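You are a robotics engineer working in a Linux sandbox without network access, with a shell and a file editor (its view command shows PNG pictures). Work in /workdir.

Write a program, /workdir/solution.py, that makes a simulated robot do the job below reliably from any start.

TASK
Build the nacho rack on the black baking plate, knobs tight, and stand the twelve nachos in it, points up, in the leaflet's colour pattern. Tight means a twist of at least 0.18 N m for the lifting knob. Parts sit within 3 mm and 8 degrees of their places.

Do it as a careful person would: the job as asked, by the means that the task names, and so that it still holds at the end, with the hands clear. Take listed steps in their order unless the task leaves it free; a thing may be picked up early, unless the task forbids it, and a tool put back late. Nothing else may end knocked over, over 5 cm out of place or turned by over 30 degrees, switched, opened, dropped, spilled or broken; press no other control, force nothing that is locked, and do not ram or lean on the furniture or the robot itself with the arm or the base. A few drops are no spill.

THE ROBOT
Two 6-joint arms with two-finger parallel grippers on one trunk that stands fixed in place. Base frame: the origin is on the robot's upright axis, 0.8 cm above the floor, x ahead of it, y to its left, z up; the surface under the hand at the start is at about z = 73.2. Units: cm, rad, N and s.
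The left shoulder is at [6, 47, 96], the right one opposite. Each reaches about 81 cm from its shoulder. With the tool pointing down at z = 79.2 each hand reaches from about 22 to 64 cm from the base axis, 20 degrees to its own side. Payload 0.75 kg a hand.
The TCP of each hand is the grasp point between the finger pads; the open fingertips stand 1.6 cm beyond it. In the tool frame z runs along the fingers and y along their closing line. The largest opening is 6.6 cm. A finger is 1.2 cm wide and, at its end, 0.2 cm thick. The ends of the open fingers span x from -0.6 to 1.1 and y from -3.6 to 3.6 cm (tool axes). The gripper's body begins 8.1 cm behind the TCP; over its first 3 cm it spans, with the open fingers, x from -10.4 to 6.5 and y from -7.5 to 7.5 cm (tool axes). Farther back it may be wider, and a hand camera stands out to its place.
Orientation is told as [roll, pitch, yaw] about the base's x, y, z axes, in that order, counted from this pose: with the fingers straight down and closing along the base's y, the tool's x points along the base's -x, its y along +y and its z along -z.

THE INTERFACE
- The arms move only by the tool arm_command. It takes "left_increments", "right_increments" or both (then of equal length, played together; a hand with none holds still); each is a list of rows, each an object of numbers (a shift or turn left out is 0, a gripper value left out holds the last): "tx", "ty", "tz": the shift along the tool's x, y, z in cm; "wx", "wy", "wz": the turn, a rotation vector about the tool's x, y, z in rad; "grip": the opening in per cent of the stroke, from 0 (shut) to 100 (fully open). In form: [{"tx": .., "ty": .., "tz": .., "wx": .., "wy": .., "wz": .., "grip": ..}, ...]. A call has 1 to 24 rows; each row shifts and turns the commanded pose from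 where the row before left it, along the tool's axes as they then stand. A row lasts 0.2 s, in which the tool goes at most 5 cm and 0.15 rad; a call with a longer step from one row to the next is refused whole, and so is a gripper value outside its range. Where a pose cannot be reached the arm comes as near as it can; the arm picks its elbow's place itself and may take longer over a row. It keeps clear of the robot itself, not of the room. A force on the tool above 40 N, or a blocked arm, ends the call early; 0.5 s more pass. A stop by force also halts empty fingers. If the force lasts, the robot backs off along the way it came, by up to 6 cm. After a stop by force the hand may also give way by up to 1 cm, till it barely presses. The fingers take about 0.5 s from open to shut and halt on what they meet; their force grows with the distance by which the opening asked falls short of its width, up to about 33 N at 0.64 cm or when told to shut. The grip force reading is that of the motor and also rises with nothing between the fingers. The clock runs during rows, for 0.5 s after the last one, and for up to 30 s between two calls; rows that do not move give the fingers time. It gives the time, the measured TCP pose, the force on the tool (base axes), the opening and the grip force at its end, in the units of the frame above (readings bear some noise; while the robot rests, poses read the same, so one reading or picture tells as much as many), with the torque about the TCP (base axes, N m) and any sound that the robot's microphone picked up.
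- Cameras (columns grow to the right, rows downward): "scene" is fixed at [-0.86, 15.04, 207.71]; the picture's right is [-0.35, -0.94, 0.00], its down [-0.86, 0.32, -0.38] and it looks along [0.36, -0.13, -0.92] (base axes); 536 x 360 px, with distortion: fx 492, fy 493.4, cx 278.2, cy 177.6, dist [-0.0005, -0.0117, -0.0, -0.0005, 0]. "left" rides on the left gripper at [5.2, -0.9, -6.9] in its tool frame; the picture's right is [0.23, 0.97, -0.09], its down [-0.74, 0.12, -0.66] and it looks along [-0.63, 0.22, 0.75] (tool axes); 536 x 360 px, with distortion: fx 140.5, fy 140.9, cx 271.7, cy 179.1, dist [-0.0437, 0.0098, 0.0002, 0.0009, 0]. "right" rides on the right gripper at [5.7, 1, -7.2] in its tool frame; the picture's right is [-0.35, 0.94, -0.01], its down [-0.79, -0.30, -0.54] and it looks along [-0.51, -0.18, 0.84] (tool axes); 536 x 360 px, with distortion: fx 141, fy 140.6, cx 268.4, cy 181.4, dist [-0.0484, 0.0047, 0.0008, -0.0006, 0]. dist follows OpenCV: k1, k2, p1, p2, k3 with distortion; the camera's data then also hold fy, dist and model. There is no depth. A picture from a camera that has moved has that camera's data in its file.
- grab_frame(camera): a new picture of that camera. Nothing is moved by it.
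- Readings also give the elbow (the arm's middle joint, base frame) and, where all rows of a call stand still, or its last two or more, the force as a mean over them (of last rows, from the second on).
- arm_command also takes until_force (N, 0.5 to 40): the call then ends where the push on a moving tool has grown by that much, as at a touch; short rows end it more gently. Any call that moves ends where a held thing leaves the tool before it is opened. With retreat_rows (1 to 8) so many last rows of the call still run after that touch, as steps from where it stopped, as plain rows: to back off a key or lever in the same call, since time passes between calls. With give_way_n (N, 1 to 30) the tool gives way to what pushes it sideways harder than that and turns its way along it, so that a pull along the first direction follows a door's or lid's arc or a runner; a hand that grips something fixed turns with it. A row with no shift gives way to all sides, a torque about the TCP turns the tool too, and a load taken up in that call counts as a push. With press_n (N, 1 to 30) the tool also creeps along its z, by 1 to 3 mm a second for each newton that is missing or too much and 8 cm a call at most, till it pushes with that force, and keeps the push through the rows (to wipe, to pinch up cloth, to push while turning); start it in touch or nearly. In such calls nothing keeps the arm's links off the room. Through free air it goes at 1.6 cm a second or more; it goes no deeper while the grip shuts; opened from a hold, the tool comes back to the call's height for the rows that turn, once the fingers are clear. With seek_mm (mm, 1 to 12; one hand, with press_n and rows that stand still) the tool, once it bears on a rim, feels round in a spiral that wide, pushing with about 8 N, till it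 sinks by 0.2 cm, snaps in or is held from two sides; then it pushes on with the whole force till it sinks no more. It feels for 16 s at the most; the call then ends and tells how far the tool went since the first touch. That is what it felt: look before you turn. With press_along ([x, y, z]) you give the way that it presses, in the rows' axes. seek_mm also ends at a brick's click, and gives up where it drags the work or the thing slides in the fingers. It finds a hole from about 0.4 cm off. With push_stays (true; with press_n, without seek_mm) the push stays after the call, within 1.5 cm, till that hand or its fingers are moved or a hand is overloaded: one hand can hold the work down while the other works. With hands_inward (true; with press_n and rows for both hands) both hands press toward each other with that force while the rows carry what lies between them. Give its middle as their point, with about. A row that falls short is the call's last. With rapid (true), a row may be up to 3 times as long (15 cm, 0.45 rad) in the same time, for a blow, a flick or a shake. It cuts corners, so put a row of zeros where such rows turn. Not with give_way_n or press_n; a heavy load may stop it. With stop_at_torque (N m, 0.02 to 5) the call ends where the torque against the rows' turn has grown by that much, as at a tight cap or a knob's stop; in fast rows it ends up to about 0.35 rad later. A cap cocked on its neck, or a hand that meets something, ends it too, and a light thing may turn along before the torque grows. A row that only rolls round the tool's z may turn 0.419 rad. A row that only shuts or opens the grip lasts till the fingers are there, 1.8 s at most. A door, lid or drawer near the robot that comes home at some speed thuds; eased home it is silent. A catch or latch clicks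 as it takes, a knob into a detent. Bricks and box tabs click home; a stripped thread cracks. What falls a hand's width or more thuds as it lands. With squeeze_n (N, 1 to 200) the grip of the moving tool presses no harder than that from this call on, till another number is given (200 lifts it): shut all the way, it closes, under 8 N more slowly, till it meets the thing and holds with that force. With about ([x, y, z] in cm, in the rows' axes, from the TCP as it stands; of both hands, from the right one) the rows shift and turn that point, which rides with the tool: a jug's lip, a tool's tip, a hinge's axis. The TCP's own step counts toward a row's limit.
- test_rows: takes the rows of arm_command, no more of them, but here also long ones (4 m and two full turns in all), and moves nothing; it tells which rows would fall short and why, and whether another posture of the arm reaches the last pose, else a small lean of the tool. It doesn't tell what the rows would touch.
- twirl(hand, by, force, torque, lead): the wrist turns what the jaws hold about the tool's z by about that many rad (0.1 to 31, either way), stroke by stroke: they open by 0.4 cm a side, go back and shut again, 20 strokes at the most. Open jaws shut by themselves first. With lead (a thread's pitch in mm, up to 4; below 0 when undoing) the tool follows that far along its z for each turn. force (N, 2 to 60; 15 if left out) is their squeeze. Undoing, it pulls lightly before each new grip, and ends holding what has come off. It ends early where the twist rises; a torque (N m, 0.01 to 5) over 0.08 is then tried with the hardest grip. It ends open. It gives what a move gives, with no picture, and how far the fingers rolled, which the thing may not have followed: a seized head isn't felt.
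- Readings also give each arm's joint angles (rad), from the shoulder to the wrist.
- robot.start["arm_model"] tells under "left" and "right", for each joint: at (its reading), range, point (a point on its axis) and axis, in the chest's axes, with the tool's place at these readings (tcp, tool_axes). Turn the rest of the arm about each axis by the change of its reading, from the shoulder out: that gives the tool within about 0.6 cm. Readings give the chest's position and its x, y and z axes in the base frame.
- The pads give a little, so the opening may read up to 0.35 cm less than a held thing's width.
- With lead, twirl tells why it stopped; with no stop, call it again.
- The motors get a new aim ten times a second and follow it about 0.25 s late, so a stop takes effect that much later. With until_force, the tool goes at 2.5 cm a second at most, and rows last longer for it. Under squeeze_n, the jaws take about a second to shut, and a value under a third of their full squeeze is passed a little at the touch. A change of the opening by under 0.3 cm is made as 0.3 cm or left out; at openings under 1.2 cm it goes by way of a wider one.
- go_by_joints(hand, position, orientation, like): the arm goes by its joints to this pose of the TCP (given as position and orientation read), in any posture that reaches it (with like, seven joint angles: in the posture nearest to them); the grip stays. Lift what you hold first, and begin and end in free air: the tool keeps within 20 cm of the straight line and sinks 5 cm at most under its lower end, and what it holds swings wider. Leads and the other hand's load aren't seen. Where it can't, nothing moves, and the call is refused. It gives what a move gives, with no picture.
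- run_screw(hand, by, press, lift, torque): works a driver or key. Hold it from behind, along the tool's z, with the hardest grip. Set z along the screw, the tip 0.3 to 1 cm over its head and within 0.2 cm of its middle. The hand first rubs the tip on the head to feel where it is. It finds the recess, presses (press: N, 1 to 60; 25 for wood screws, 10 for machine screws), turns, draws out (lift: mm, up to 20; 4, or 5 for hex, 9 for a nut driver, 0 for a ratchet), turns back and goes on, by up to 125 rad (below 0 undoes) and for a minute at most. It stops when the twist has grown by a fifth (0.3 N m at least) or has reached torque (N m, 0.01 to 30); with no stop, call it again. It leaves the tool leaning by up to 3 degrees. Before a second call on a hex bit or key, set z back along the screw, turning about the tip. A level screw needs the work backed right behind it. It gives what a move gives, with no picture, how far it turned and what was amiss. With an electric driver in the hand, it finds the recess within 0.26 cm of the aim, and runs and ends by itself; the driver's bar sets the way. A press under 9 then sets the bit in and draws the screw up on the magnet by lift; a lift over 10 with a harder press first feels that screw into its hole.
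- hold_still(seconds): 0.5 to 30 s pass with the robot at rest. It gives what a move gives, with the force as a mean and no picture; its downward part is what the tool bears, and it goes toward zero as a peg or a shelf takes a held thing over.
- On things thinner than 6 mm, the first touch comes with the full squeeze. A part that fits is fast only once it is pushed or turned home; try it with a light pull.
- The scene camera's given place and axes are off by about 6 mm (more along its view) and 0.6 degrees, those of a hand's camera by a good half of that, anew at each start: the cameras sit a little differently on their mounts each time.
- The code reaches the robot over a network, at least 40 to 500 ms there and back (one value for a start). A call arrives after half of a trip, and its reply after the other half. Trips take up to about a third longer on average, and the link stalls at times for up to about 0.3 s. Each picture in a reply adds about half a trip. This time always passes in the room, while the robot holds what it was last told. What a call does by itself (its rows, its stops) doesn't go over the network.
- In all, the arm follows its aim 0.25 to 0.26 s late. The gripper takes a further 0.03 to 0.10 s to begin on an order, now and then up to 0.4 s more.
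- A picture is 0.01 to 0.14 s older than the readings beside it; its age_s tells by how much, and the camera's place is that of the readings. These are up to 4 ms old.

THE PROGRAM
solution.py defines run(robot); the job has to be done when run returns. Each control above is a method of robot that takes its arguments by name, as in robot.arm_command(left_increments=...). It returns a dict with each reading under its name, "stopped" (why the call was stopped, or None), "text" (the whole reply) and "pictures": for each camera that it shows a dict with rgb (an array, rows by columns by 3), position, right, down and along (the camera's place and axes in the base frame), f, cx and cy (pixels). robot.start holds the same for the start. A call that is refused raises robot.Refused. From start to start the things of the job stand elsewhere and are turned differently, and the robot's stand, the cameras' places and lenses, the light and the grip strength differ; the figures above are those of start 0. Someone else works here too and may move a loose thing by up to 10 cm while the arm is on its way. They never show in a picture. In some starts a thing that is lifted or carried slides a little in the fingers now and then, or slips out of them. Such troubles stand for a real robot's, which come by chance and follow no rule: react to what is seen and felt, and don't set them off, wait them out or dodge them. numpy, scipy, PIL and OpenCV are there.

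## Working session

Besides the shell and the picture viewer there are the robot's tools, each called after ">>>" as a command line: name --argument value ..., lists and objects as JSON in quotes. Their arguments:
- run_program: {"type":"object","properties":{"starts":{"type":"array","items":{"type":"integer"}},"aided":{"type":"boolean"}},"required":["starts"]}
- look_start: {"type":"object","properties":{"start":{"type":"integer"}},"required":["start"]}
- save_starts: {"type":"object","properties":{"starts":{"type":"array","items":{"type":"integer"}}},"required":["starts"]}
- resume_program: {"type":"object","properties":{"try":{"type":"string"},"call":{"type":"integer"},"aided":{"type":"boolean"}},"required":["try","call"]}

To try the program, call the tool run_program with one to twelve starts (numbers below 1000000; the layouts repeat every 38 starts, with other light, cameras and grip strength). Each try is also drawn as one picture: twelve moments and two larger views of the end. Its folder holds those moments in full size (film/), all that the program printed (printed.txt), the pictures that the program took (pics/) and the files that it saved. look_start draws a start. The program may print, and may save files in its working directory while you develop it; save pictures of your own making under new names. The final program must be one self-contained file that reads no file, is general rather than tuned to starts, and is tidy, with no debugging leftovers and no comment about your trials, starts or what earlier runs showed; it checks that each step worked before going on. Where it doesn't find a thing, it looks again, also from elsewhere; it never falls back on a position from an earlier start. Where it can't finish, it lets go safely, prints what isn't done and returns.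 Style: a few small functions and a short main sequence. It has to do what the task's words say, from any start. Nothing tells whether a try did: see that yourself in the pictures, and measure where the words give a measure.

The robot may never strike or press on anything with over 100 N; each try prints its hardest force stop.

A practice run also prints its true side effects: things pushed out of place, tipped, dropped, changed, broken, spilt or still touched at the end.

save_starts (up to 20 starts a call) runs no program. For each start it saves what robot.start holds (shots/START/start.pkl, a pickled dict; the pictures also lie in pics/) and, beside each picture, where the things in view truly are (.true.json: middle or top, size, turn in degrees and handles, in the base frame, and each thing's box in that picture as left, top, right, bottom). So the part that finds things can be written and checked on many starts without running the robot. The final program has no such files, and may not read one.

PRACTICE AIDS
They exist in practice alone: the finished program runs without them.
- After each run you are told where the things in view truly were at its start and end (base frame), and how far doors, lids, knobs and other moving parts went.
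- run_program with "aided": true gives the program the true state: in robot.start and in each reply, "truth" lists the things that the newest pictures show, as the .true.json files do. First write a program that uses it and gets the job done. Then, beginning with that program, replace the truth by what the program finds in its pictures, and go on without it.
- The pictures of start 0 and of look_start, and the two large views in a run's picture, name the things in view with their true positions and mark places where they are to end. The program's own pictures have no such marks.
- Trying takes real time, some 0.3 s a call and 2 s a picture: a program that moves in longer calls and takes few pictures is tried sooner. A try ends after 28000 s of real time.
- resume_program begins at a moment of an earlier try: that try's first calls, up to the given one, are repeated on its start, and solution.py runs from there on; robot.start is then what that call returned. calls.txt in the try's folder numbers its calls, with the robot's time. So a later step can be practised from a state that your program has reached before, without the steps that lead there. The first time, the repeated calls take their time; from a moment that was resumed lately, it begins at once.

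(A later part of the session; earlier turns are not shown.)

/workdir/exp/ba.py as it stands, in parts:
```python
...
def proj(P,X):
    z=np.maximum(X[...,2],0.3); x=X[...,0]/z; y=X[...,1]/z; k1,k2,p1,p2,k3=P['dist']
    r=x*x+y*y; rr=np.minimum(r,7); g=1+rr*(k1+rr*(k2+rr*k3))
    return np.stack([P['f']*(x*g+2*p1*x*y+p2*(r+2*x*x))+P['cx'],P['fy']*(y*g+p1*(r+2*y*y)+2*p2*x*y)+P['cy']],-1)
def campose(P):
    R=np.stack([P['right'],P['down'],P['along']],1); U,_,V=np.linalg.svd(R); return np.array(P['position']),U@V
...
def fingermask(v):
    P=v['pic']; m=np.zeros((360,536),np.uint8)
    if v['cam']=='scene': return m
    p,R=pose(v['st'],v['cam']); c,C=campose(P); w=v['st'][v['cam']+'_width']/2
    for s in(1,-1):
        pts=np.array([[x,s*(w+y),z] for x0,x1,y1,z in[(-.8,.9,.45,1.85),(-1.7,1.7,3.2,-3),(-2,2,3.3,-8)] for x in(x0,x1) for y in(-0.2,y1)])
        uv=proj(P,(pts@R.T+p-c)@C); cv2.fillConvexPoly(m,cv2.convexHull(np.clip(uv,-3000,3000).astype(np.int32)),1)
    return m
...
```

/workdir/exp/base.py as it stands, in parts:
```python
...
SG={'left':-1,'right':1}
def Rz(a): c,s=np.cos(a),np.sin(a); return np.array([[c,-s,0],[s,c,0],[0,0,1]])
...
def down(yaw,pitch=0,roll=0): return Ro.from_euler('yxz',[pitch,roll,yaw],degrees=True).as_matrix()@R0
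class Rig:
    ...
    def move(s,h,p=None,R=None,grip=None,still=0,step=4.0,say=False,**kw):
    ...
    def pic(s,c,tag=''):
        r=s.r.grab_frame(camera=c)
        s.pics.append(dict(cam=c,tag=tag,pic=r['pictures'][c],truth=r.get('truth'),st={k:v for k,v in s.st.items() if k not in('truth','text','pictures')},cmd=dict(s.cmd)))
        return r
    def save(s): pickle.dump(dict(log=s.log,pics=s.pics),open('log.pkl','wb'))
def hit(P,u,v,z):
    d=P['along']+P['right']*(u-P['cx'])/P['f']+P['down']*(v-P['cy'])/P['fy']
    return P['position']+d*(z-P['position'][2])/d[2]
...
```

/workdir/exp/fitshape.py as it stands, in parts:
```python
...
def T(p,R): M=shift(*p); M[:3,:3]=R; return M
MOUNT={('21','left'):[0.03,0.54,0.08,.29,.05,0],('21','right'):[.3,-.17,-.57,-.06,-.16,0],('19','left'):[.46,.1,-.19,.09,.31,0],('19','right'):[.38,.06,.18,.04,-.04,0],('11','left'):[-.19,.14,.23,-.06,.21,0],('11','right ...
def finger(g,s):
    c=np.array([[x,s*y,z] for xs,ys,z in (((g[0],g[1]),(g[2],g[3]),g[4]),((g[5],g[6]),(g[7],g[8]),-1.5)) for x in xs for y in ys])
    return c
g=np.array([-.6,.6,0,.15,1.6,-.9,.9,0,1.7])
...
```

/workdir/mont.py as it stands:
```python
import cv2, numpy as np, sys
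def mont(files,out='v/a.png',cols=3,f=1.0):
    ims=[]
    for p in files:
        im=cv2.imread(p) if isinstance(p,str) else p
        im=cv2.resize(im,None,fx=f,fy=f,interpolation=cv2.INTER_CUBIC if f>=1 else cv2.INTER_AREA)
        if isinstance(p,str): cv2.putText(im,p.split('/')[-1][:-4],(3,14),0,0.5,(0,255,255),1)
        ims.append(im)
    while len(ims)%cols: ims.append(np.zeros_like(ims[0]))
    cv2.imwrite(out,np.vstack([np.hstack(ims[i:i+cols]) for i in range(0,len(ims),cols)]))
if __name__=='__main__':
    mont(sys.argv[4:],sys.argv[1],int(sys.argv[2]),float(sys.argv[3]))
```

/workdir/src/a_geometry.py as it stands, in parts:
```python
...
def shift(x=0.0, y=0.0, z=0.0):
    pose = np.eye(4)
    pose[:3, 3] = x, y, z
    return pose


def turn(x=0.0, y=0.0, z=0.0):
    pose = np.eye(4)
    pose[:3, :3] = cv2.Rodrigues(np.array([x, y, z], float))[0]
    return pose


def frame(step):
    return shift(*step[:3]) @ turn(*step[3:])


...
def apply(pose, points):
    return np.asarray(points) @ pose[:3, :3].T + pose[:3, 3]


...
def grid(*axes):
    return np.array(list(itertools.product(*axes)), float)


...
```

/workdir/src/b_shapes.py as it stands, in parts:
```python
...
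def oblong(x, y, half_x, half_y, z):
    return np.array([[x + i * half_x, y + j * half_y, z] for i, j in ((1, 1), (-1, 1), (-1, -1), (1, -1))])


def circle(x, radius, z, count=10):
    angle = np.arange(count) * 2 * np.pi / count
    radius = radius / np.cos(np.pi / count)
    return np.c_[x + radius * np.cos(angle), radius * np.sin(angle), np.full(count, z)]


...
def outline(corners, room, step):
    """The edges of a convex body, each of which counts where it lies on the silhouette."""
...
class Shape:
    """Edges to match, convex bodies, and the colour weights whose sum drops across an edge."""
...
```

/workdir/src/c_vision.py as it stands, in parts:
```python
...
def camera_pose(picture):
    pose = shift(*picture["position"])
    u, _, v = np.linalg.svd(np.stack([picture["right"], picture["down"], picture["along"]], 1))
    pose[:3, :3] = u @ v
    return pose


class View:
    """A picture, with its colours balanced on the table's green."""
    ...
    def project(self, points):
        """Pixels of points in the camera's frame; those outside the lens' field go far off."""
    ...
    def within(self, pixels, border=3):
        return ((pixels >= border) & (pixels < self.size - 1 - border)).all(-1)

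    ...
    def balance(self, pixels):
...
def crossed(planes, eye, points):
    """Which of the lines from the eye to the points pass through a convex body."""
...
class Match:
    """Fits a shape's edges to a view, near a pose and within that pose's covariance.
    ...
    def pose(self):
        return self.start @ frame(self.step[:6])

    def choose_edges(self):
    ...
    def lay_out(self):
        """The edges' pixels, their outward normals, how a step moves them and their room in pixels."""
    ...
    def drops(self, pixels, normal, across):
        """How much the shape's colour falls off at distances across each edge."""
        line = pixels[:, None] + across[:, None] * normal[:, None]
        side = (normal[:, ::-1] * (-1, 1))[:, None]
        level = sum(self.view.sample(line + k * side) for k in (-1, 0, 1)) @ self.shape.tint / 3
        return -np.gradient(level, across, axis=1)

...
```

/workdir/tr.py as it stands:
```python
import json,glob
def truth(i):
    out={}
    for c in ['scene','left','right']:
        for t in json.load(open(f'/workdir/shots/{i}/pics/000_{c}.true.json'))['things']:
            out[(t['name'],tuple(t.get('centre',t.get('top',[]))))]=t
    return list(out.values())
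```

View /workdir/v/a.png

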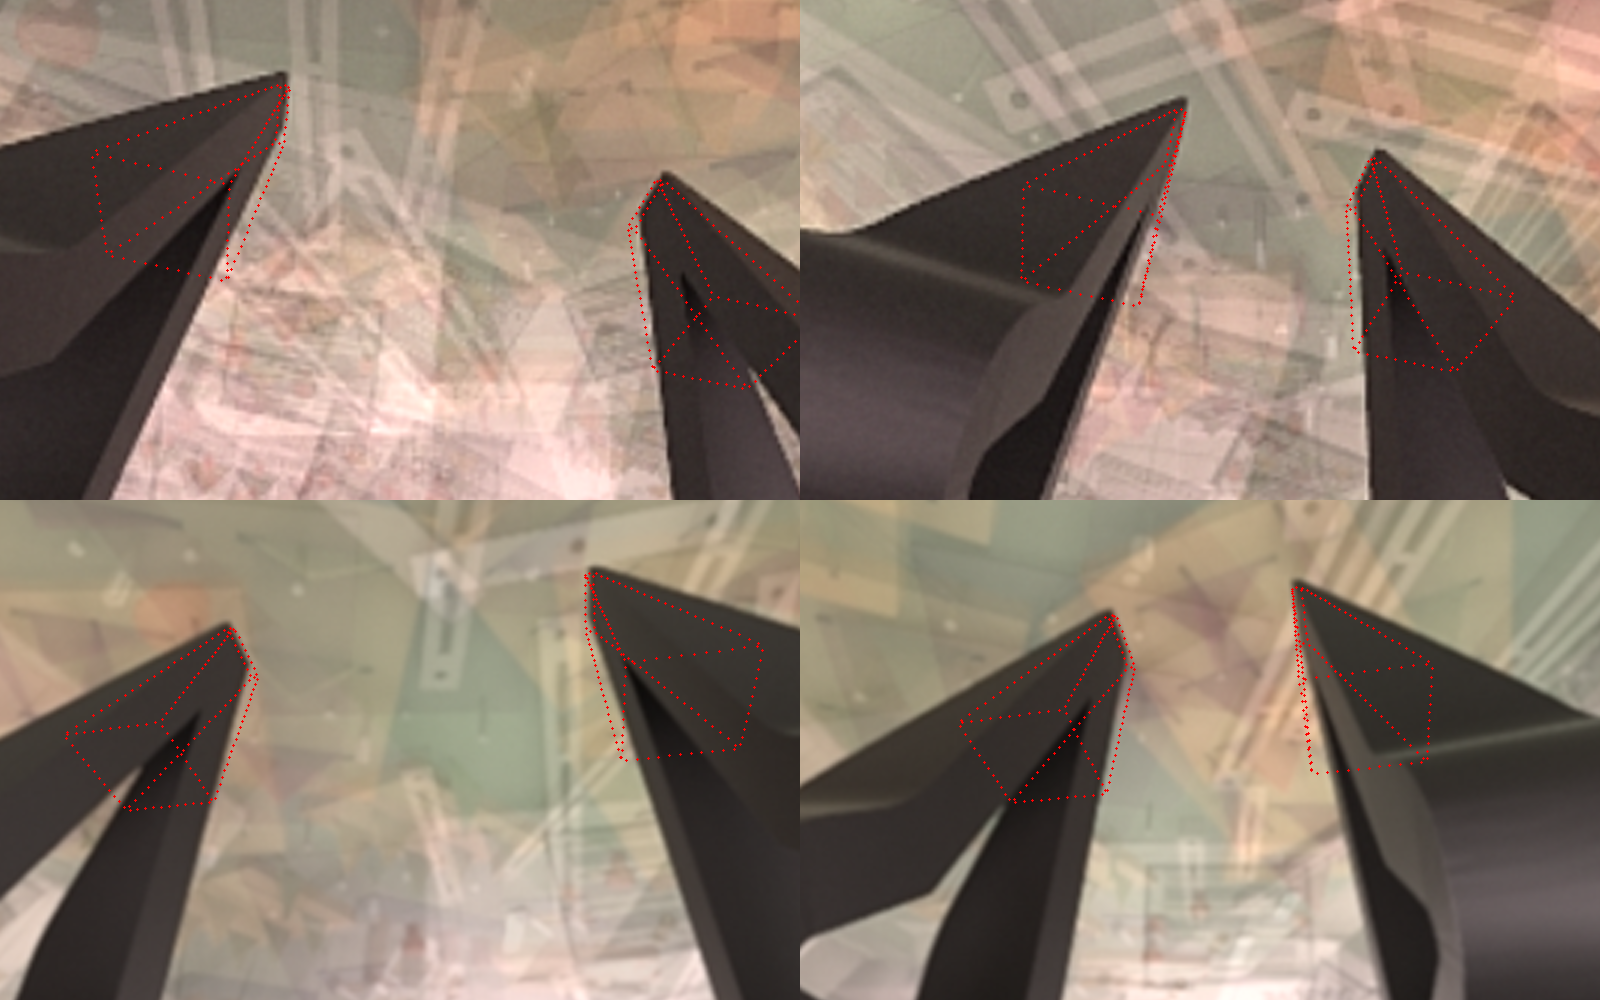

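```bash
cd /workdir; cat > exp/fitfinger.py <<'E'
from fitshape import *
np.set_printoptions(precision=3)
def bary(C,P):
    W=np.zeros((len(P),len(C))); pairs=np.array(list(itertools.combinations(range(len(C)),2))); A,B=C[pairs[:,0]],C[pairs[:,1]]; d=B-A
    for i,p in enumerate(P):
        t=np.clip(((p-A)*d).sum(1)/((d*d).sum(1)+1e-12),0,1); k=np.argmin(norm(A+t[:,None]*d-p,axis=1)+1e-7*norm(d,axis=1)); W[i,pairs[k]]=1-t[k],t[k]
    return W
def measure(view,shape,pose,scale,hidden,r):
    m=Match.__new__(Match); m.view,m.shape,m.start,m.scale,m.hidden=view,shape,pose,scale,hidden; m.step=np.zeros(7)
    if not m.choose_edges(): return None
    px,n,_,_=m.lay_out(); t=np.arange(-r-1,r+1.1,.5); d=m.drops(px,n,t); k=(d[:,1:-1]*np.exp(-.5*(t[1:-1]/r)**2)*(d[:,1:-1]>=d[:,:-2])*(d[:,1:-1]>d[:,2:])).argmax(1)+1; a=np.arange(len(k))
    off=t[k]+np.clip(.25*(d[a,k+1]-d[a,k-1])/np.maximum(2*d[a,k]-d[a,k+1]-d[a,k-1],1e-6),-.5,.5); ok=d[a,k]>.04
    return m.rows[ok],(px+off[:,None]*n)[ok],n[ok],ok.mean()
if __name__=='__main__':
    data=[]
    for j,((run,cam),m) in enumerate(MOUNT.items()):
        A=[v for v in pickle.load(open(f'runs/004_start{run}/log.pkl','rb'))['pics'] if v['cam']==cam]
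        for k in (0,2):
            V=A[k::4]; v=V[0]; P=dict(v['pic']); P['rgb']=np.mean([v['pic']['rgb'] for v in V],0); view=View(P); view.rgb/=110
            M=np.mean([inv(T(*base.pose(v['st'],cam)))@camera_pose(v['pic']) for v in V],0); M[:3,3]+=m[:3]; M[:3,:3]=turn(*np.radians(m[3:]))[:3,:3]@M[:3,:3]
            data.append((j,view,M,np.mean([v['st'][cam+'_width'] for v in V])))
    g0=np.array([-.6,.65,0.06,.2,1.6,-1.2,1.2,0.15,1.8]); x=np.r_[g0,np.zeros(36)]
    for r in (6,5,3,2,2):
        obs=[]
        for j,view,M,w in data:
            view.pose=M@frame(x[9+6*j:15+6*j])
            for s in (1,-1):
                C=finger(x,s); E=np.array(outline(C,1,.15)); sh=Shape('f',E[E[:,2]>-1.49],[C],(0,-1,0))
                rows,px,n,_=measure(view,sh,shift(0,s*w/2,0),1,lambda p:np.zeros(len(p),bool),r); obs.append((j,view,M,w,s,bary(C,rows[:,:3]),px,n))
        def res(x):
            out=[((view.project(apply(inv(M@frame(x[9+6*j:15+6*j])),W@finger(x,s)+[0,s*w/2,0]))-px)*n).sum(1)/.4 for j,view,M,w,s,W,px,n in obs]
            return np.r_[np.concatenate(out),x[9:]/np.tile([.04]*3+[.0015]*3,6),(x[:9]-g0)/[.2,.2,.2,.2,.02,.4,.4,.4,.6]]
        R=least_squares(res,x,loss='soft_l1'); x=R.x; print(x[:9],np.median(abs(R.fun[:-45]))*.4)
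    print(x[9:].reshape(6,6))
E
python3 exp/fitfinger.py
cat > exp/fitparts.py <<'E'
from fitfinger import *
def nacho(g):
    c=np.array([[i*x,j*g[3],z] for x,z in ((g[0]-g[2]/2,0),(g[0],g[2]*.866),(g[2]/2,g[1])) for i in(1,-1) for j in(1,-1)])
    return c,outline(c,1,.35),[c]
def board(g):
    c=box(g[0],g[1],g[5],g[2]); C=[c]; E=outline(c,2,1.)
    for x,y in grid((-1,1),(-1,0,1)):
        o=oblong(x*g[3],y*g[4],g[6],g[7],g[2])[::-1]; C.append(o); E+=[e for e in rim(o,.3,.5) if abs(e[0]-x*g[3])>2.3]
    return np.vstack(C),E,[c]
def knob(g):
    a=np.vstack([circle(0,r,z,16) for r,z in ((g[0],g[1]),(g[0],g[2]-g[4]),(g[0]-g[4],g[2]))]); b=np.vstack([circle(0,g[3],z,16) for z in (0,g[1])])
    return np.vstack([a,b]),outline(a,1,.3)+outline(b,1,.3),[a,b]
def plate(g):
    c=np.vstack([box(g[0],g[1],g[2],g[3]),box(g[0]-.2,g[1]-.2,g[4],g[5])]); return c,outline(c,3,1.),[c]
TINT={'beetroot nacho':(.45,-1,0),'spinach nacho':(-.5,.9,-1.1),'corn nacho':(-.35,1,-1.3)}
sets={k:[] for k in ('nacho','board','knob','plate')}
for run,s,kn in (('11',1.019,[(276.6,338.2),(250,172)]),('21',.977,[(119,305),(260,93)]),('19',.9743,[(347,228)])):
    V=pickle.load(open(f'runs/004_start{run}/log.pkl','rb'))['pics']; D=pickle.load(open(f'exp/004_start{run}.pkl','rb'))
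    TT={tuple(t['centre']):t for v in V for t in v['truth']}.values(); pl=[t for t in TT if 'plate' in t['name']][0]; h=pl['foot_top_z'][0]
    N=[t for t in TT if 'nacho' in t['name']]; po=lambda t:shift(*t['centre'][:2],t['foot_top_z'][0])@turn(z=t['yaw']*DEG)
    views=[]
    for v,d in zip(V,D):
        if d['good']>.8 and np.sqrt(np.trace(d['cov'][3:,3:]))<0.004:
            w=View(v['pic']); w.pose=T(*d['true']); px=w.project(apply(inv(w.pose),grid(range(25,60,2),range(-35,45,2),[h]))); w.mask=ba.fingermask(v); w.balance(px[w.within(px)]); w.picture.pop('rgb'); views.append(w)
    for t in N: sets['nacho'].append((views,po(t),s,TINT[t['name']],h+1.55*s if t['foot_top_z'][0]>h+.2 else 0))
    for sg in (1,-1):
        B=[t for t in N if sg*(t['centre'][1]-pl['centre'][1])>0 and t['foot_top_z'][0]>h+.2]
        if len(B)==6: sets['board'].append((views,shift(*np.mean([t['centre'][:2] for t in B],0),h)@turn(z=B[0]['yaw']*DEG),s,(.9,-.5,-.3),0))
    P=dict(V[0]['pic']); P['position']=D[0]['true'][0]; P['right'],P['down'],P['along']=D[0]['true'][1].T
    for u in kn: sets['knob'].append((views,shift(*base.hit(P,*u,h)),s,(.45,-1,0),0))
    sets['plate'].append((views,po(pl),s,(.4,-1,.4),0))
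for name,fn,g0,sg in (('nacho',nacho,[2.53,4.42,.14,.12],.1),('board',board,[7.5,6,1.45,3.6,4,0,2.7,.16],.1),('knob',knob,[1.28,1.5,2.9,.65,.15],.15),('plate',plate,[11.5,7.8,.15,.45,0,.6],.1)):
    S=sets[name]; k=len(g0); x=np.r_[g0,np.zeros(3*len(S))]; P=lambda x,j:S[j][1]@frame([*x[k+3*j:k+3*j+2],0,0,0,x[k+3*j+2]])
    for r in (5,4,2,2):
        C,E,B=fn(x); obs=[]
        for j,(views,_,s,tint,zmin) in enumerate(S):
            sh=Shape(name,E,B,tint)
            for w in views:
                if norm(w.pose[:3,3]-S[j][1][:3,3])/w.picture['f']>(.2 if name!='nacho' else .13): continue
                def hid(p):
                    u=w.project(apply(inv(w.pose),p)).astype(int); q=apply(inv(P(x,j)),p)/s; e=(inv(P(x,j))@w.pose)[:3,3]/s
                    return (w.mask[u[:,1],u[:,0]]>0)|(p[:,2]<zmin)|np.any([crossed(pl+[0,0,0,.02],e,q) for pl in sh.planes],0)
                m=measure(w,sh,P(x,j),s,hid,r)
                if m and m[3]>.6: obs.append((j,w,bary(C,m[0][:,:3])*s,m[1],m[2]))
        from unittest import mock
        def res(x):
            with mock.patch.dict(globals(),outline=lambda *a:[],rim=lambda *a:[]): C=fn(x)[0]
            Ps=[P(x,j) for j in range(len(S))]
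            return np.r_[np.concatenate([((w.project(apply(inv(w.pose)@Ps[j],W@C))-px)*n).sum(1)/.4 for j,w,W,px,n in obs]),(x[:k]-g0)/sg,x[k:]/np.tile([.3,.3,.03],len(S))]
        R=least_squares(res,x,loss='cauchy',max_nfev=8); x=R.x
    print(name,x[:k],len(obs),np.percentile(abs(R.fun),[50,75,90])*.4)
E
time python3 exp/fitparts.py
```

```text
[-0.173  0.829  0.012  0.172  1.543 -1.238  1.456  0.302  1.48 ] 0.09368396412914902
[-0.151  0.833 -0.002  0.172  1.532 -1.242  1.439  0.303  1.515] 0.08027160623797558
[-0.15   0.833 -0.002  0.172  1.532 -1.242  1.439  0.303  1.515] 0.07695030582274515
[-0.15   0.833 -0.002  0.171  1.532 -1.241  1.438  0.302  1.516] 0.07526272168947604
[-0.149  0.833 -0.002  0.172  1.532 -1.242  1.439  0.302  1.516] 0.07606654360500849
[[-0.011 -0.044  0.062  0.    -0.001  0.002]
 [-0.032  0.02  -0.019 -0.001 -0.002  0.002]
 [-0.02   0.004  0.013 -0.     0.002 -0.001]
 [-0.047 -0.017  0.054 -0.     0.001  0.   ]
 [-0.023  0.026 -0.037  0.001  0.002 -0.004]
 [-0.007 -0.057  0.078  0.001 -0.    -0.001]]
nacho [2.529 4.387 0.249 0.091] 88 [0.222 0.473 1.013]
board [7.479 5.949 1.519 3.609 4.026 0.105 2.77  0.182] 10 [0.197 0.359 0.686]
knob [1.255 1.649 2.8   0.643 0.184] 19 [0.236 0.399 0.673]
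plate [11.49   7.796  0.324  0.617  0.034  0.733] 74 [0.116 0.244 0.426]
real	0m19.554s
user	0m24.070s
sys	0m0.351s
```

```bash
cd /workdir
cat exp/base.py > solution.py; cat >> solution.py <<'E'
def run(robot):
    g=Rig(robot); z=74
    for h in SG: g.move(h,[32,-SG[h]*40,100],down(0))
    g.pic('scene')
    for h in SG:
        s=-SG[h]
        for x,y,dz,yaw,tilt in [(44,8,20,-70,-10),(46,22,20,-20,-25),(30,16,18,-10,0),(42,36,18,-85,0),(48,38,18,0,0),(36,42,18,65,0)]:
            g.move(h,[x,s*y,z+dz],down(s*yaw,tilt),still=1); g.pic(h)
    g.save()
E
python3 - <<'E'
import sys; sys.path.insert(0,'exp')
from ba import *
from tr import truth
for i,pts in ((0,[(148.5,153.5),(272,118.5),(255,31.5),(114.7,68)]),(10,[(300,122),(404,208),(481,125),(346,22)]),(28,[(295,104),(412,197),(492,110),(337,10)]),(8,[(141,124),(292,112),(291,7),(111,21)]),(2,[(146,190),(243,90),(187,-6),(62,112)])):
    P=pickle.load(open(f'shots/{i}/start.pkl','rb'))['pictures']['scene']; pl=[t for t in truth(i) if 'plate' in t['name']][0]; h=pl['foot_top_z'][0]; c,C=campose(P)
    def f(x):
        W,H,t=x[3:]; X=np.array([[0,W/2,0],[0,-W/2,0],[H*np.cos(t),-W/2,H*np.sin(t)],[H*np.cos(t),W/2,H*np.sin(t)]])@Rz(x[2]).T+[x[0],x[1],h]
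        return (proj(P,(X-c)@C)-pts).ravel()
    r=least_squares(f,[68,0,0,38,30,1]); print(i,pl['centre'],pl['size'][0]/23,r.x[:2],np.degrees(r.x[2]).round(),r.x[3:5],np.degrees(r.x[5]).round(1),abs(r.fun).max().round(1))
E
```

```text
0 [51.2, 2.1, 75.2] 0.9304347826086956 [71.9   9.88] -3.0 [39.17 28.28] 59.5 0.1
10 [52.4, 2.7, 76.7] 0.9217391304347826 [ 72.44 -10.43] -0.0 [39.72 33.25] 65.6 2.8
28 [45.6, 13.7, 76.3] 1.0043478260869565 [67.17  1.78] 5.0 [43.5  31.29] 62.4 1.1
8 [49.7, 7.9, 76.0] 0.991304347826087 [66.32 15.7 ] -9.0 [38.61 27.96] 59.3 0.6
2 [55.7, -1.5, 76.1] 1.0695652173913044 [70.94 -6.42] -19.0 [38.34 29.95] 61.5 2.6
```

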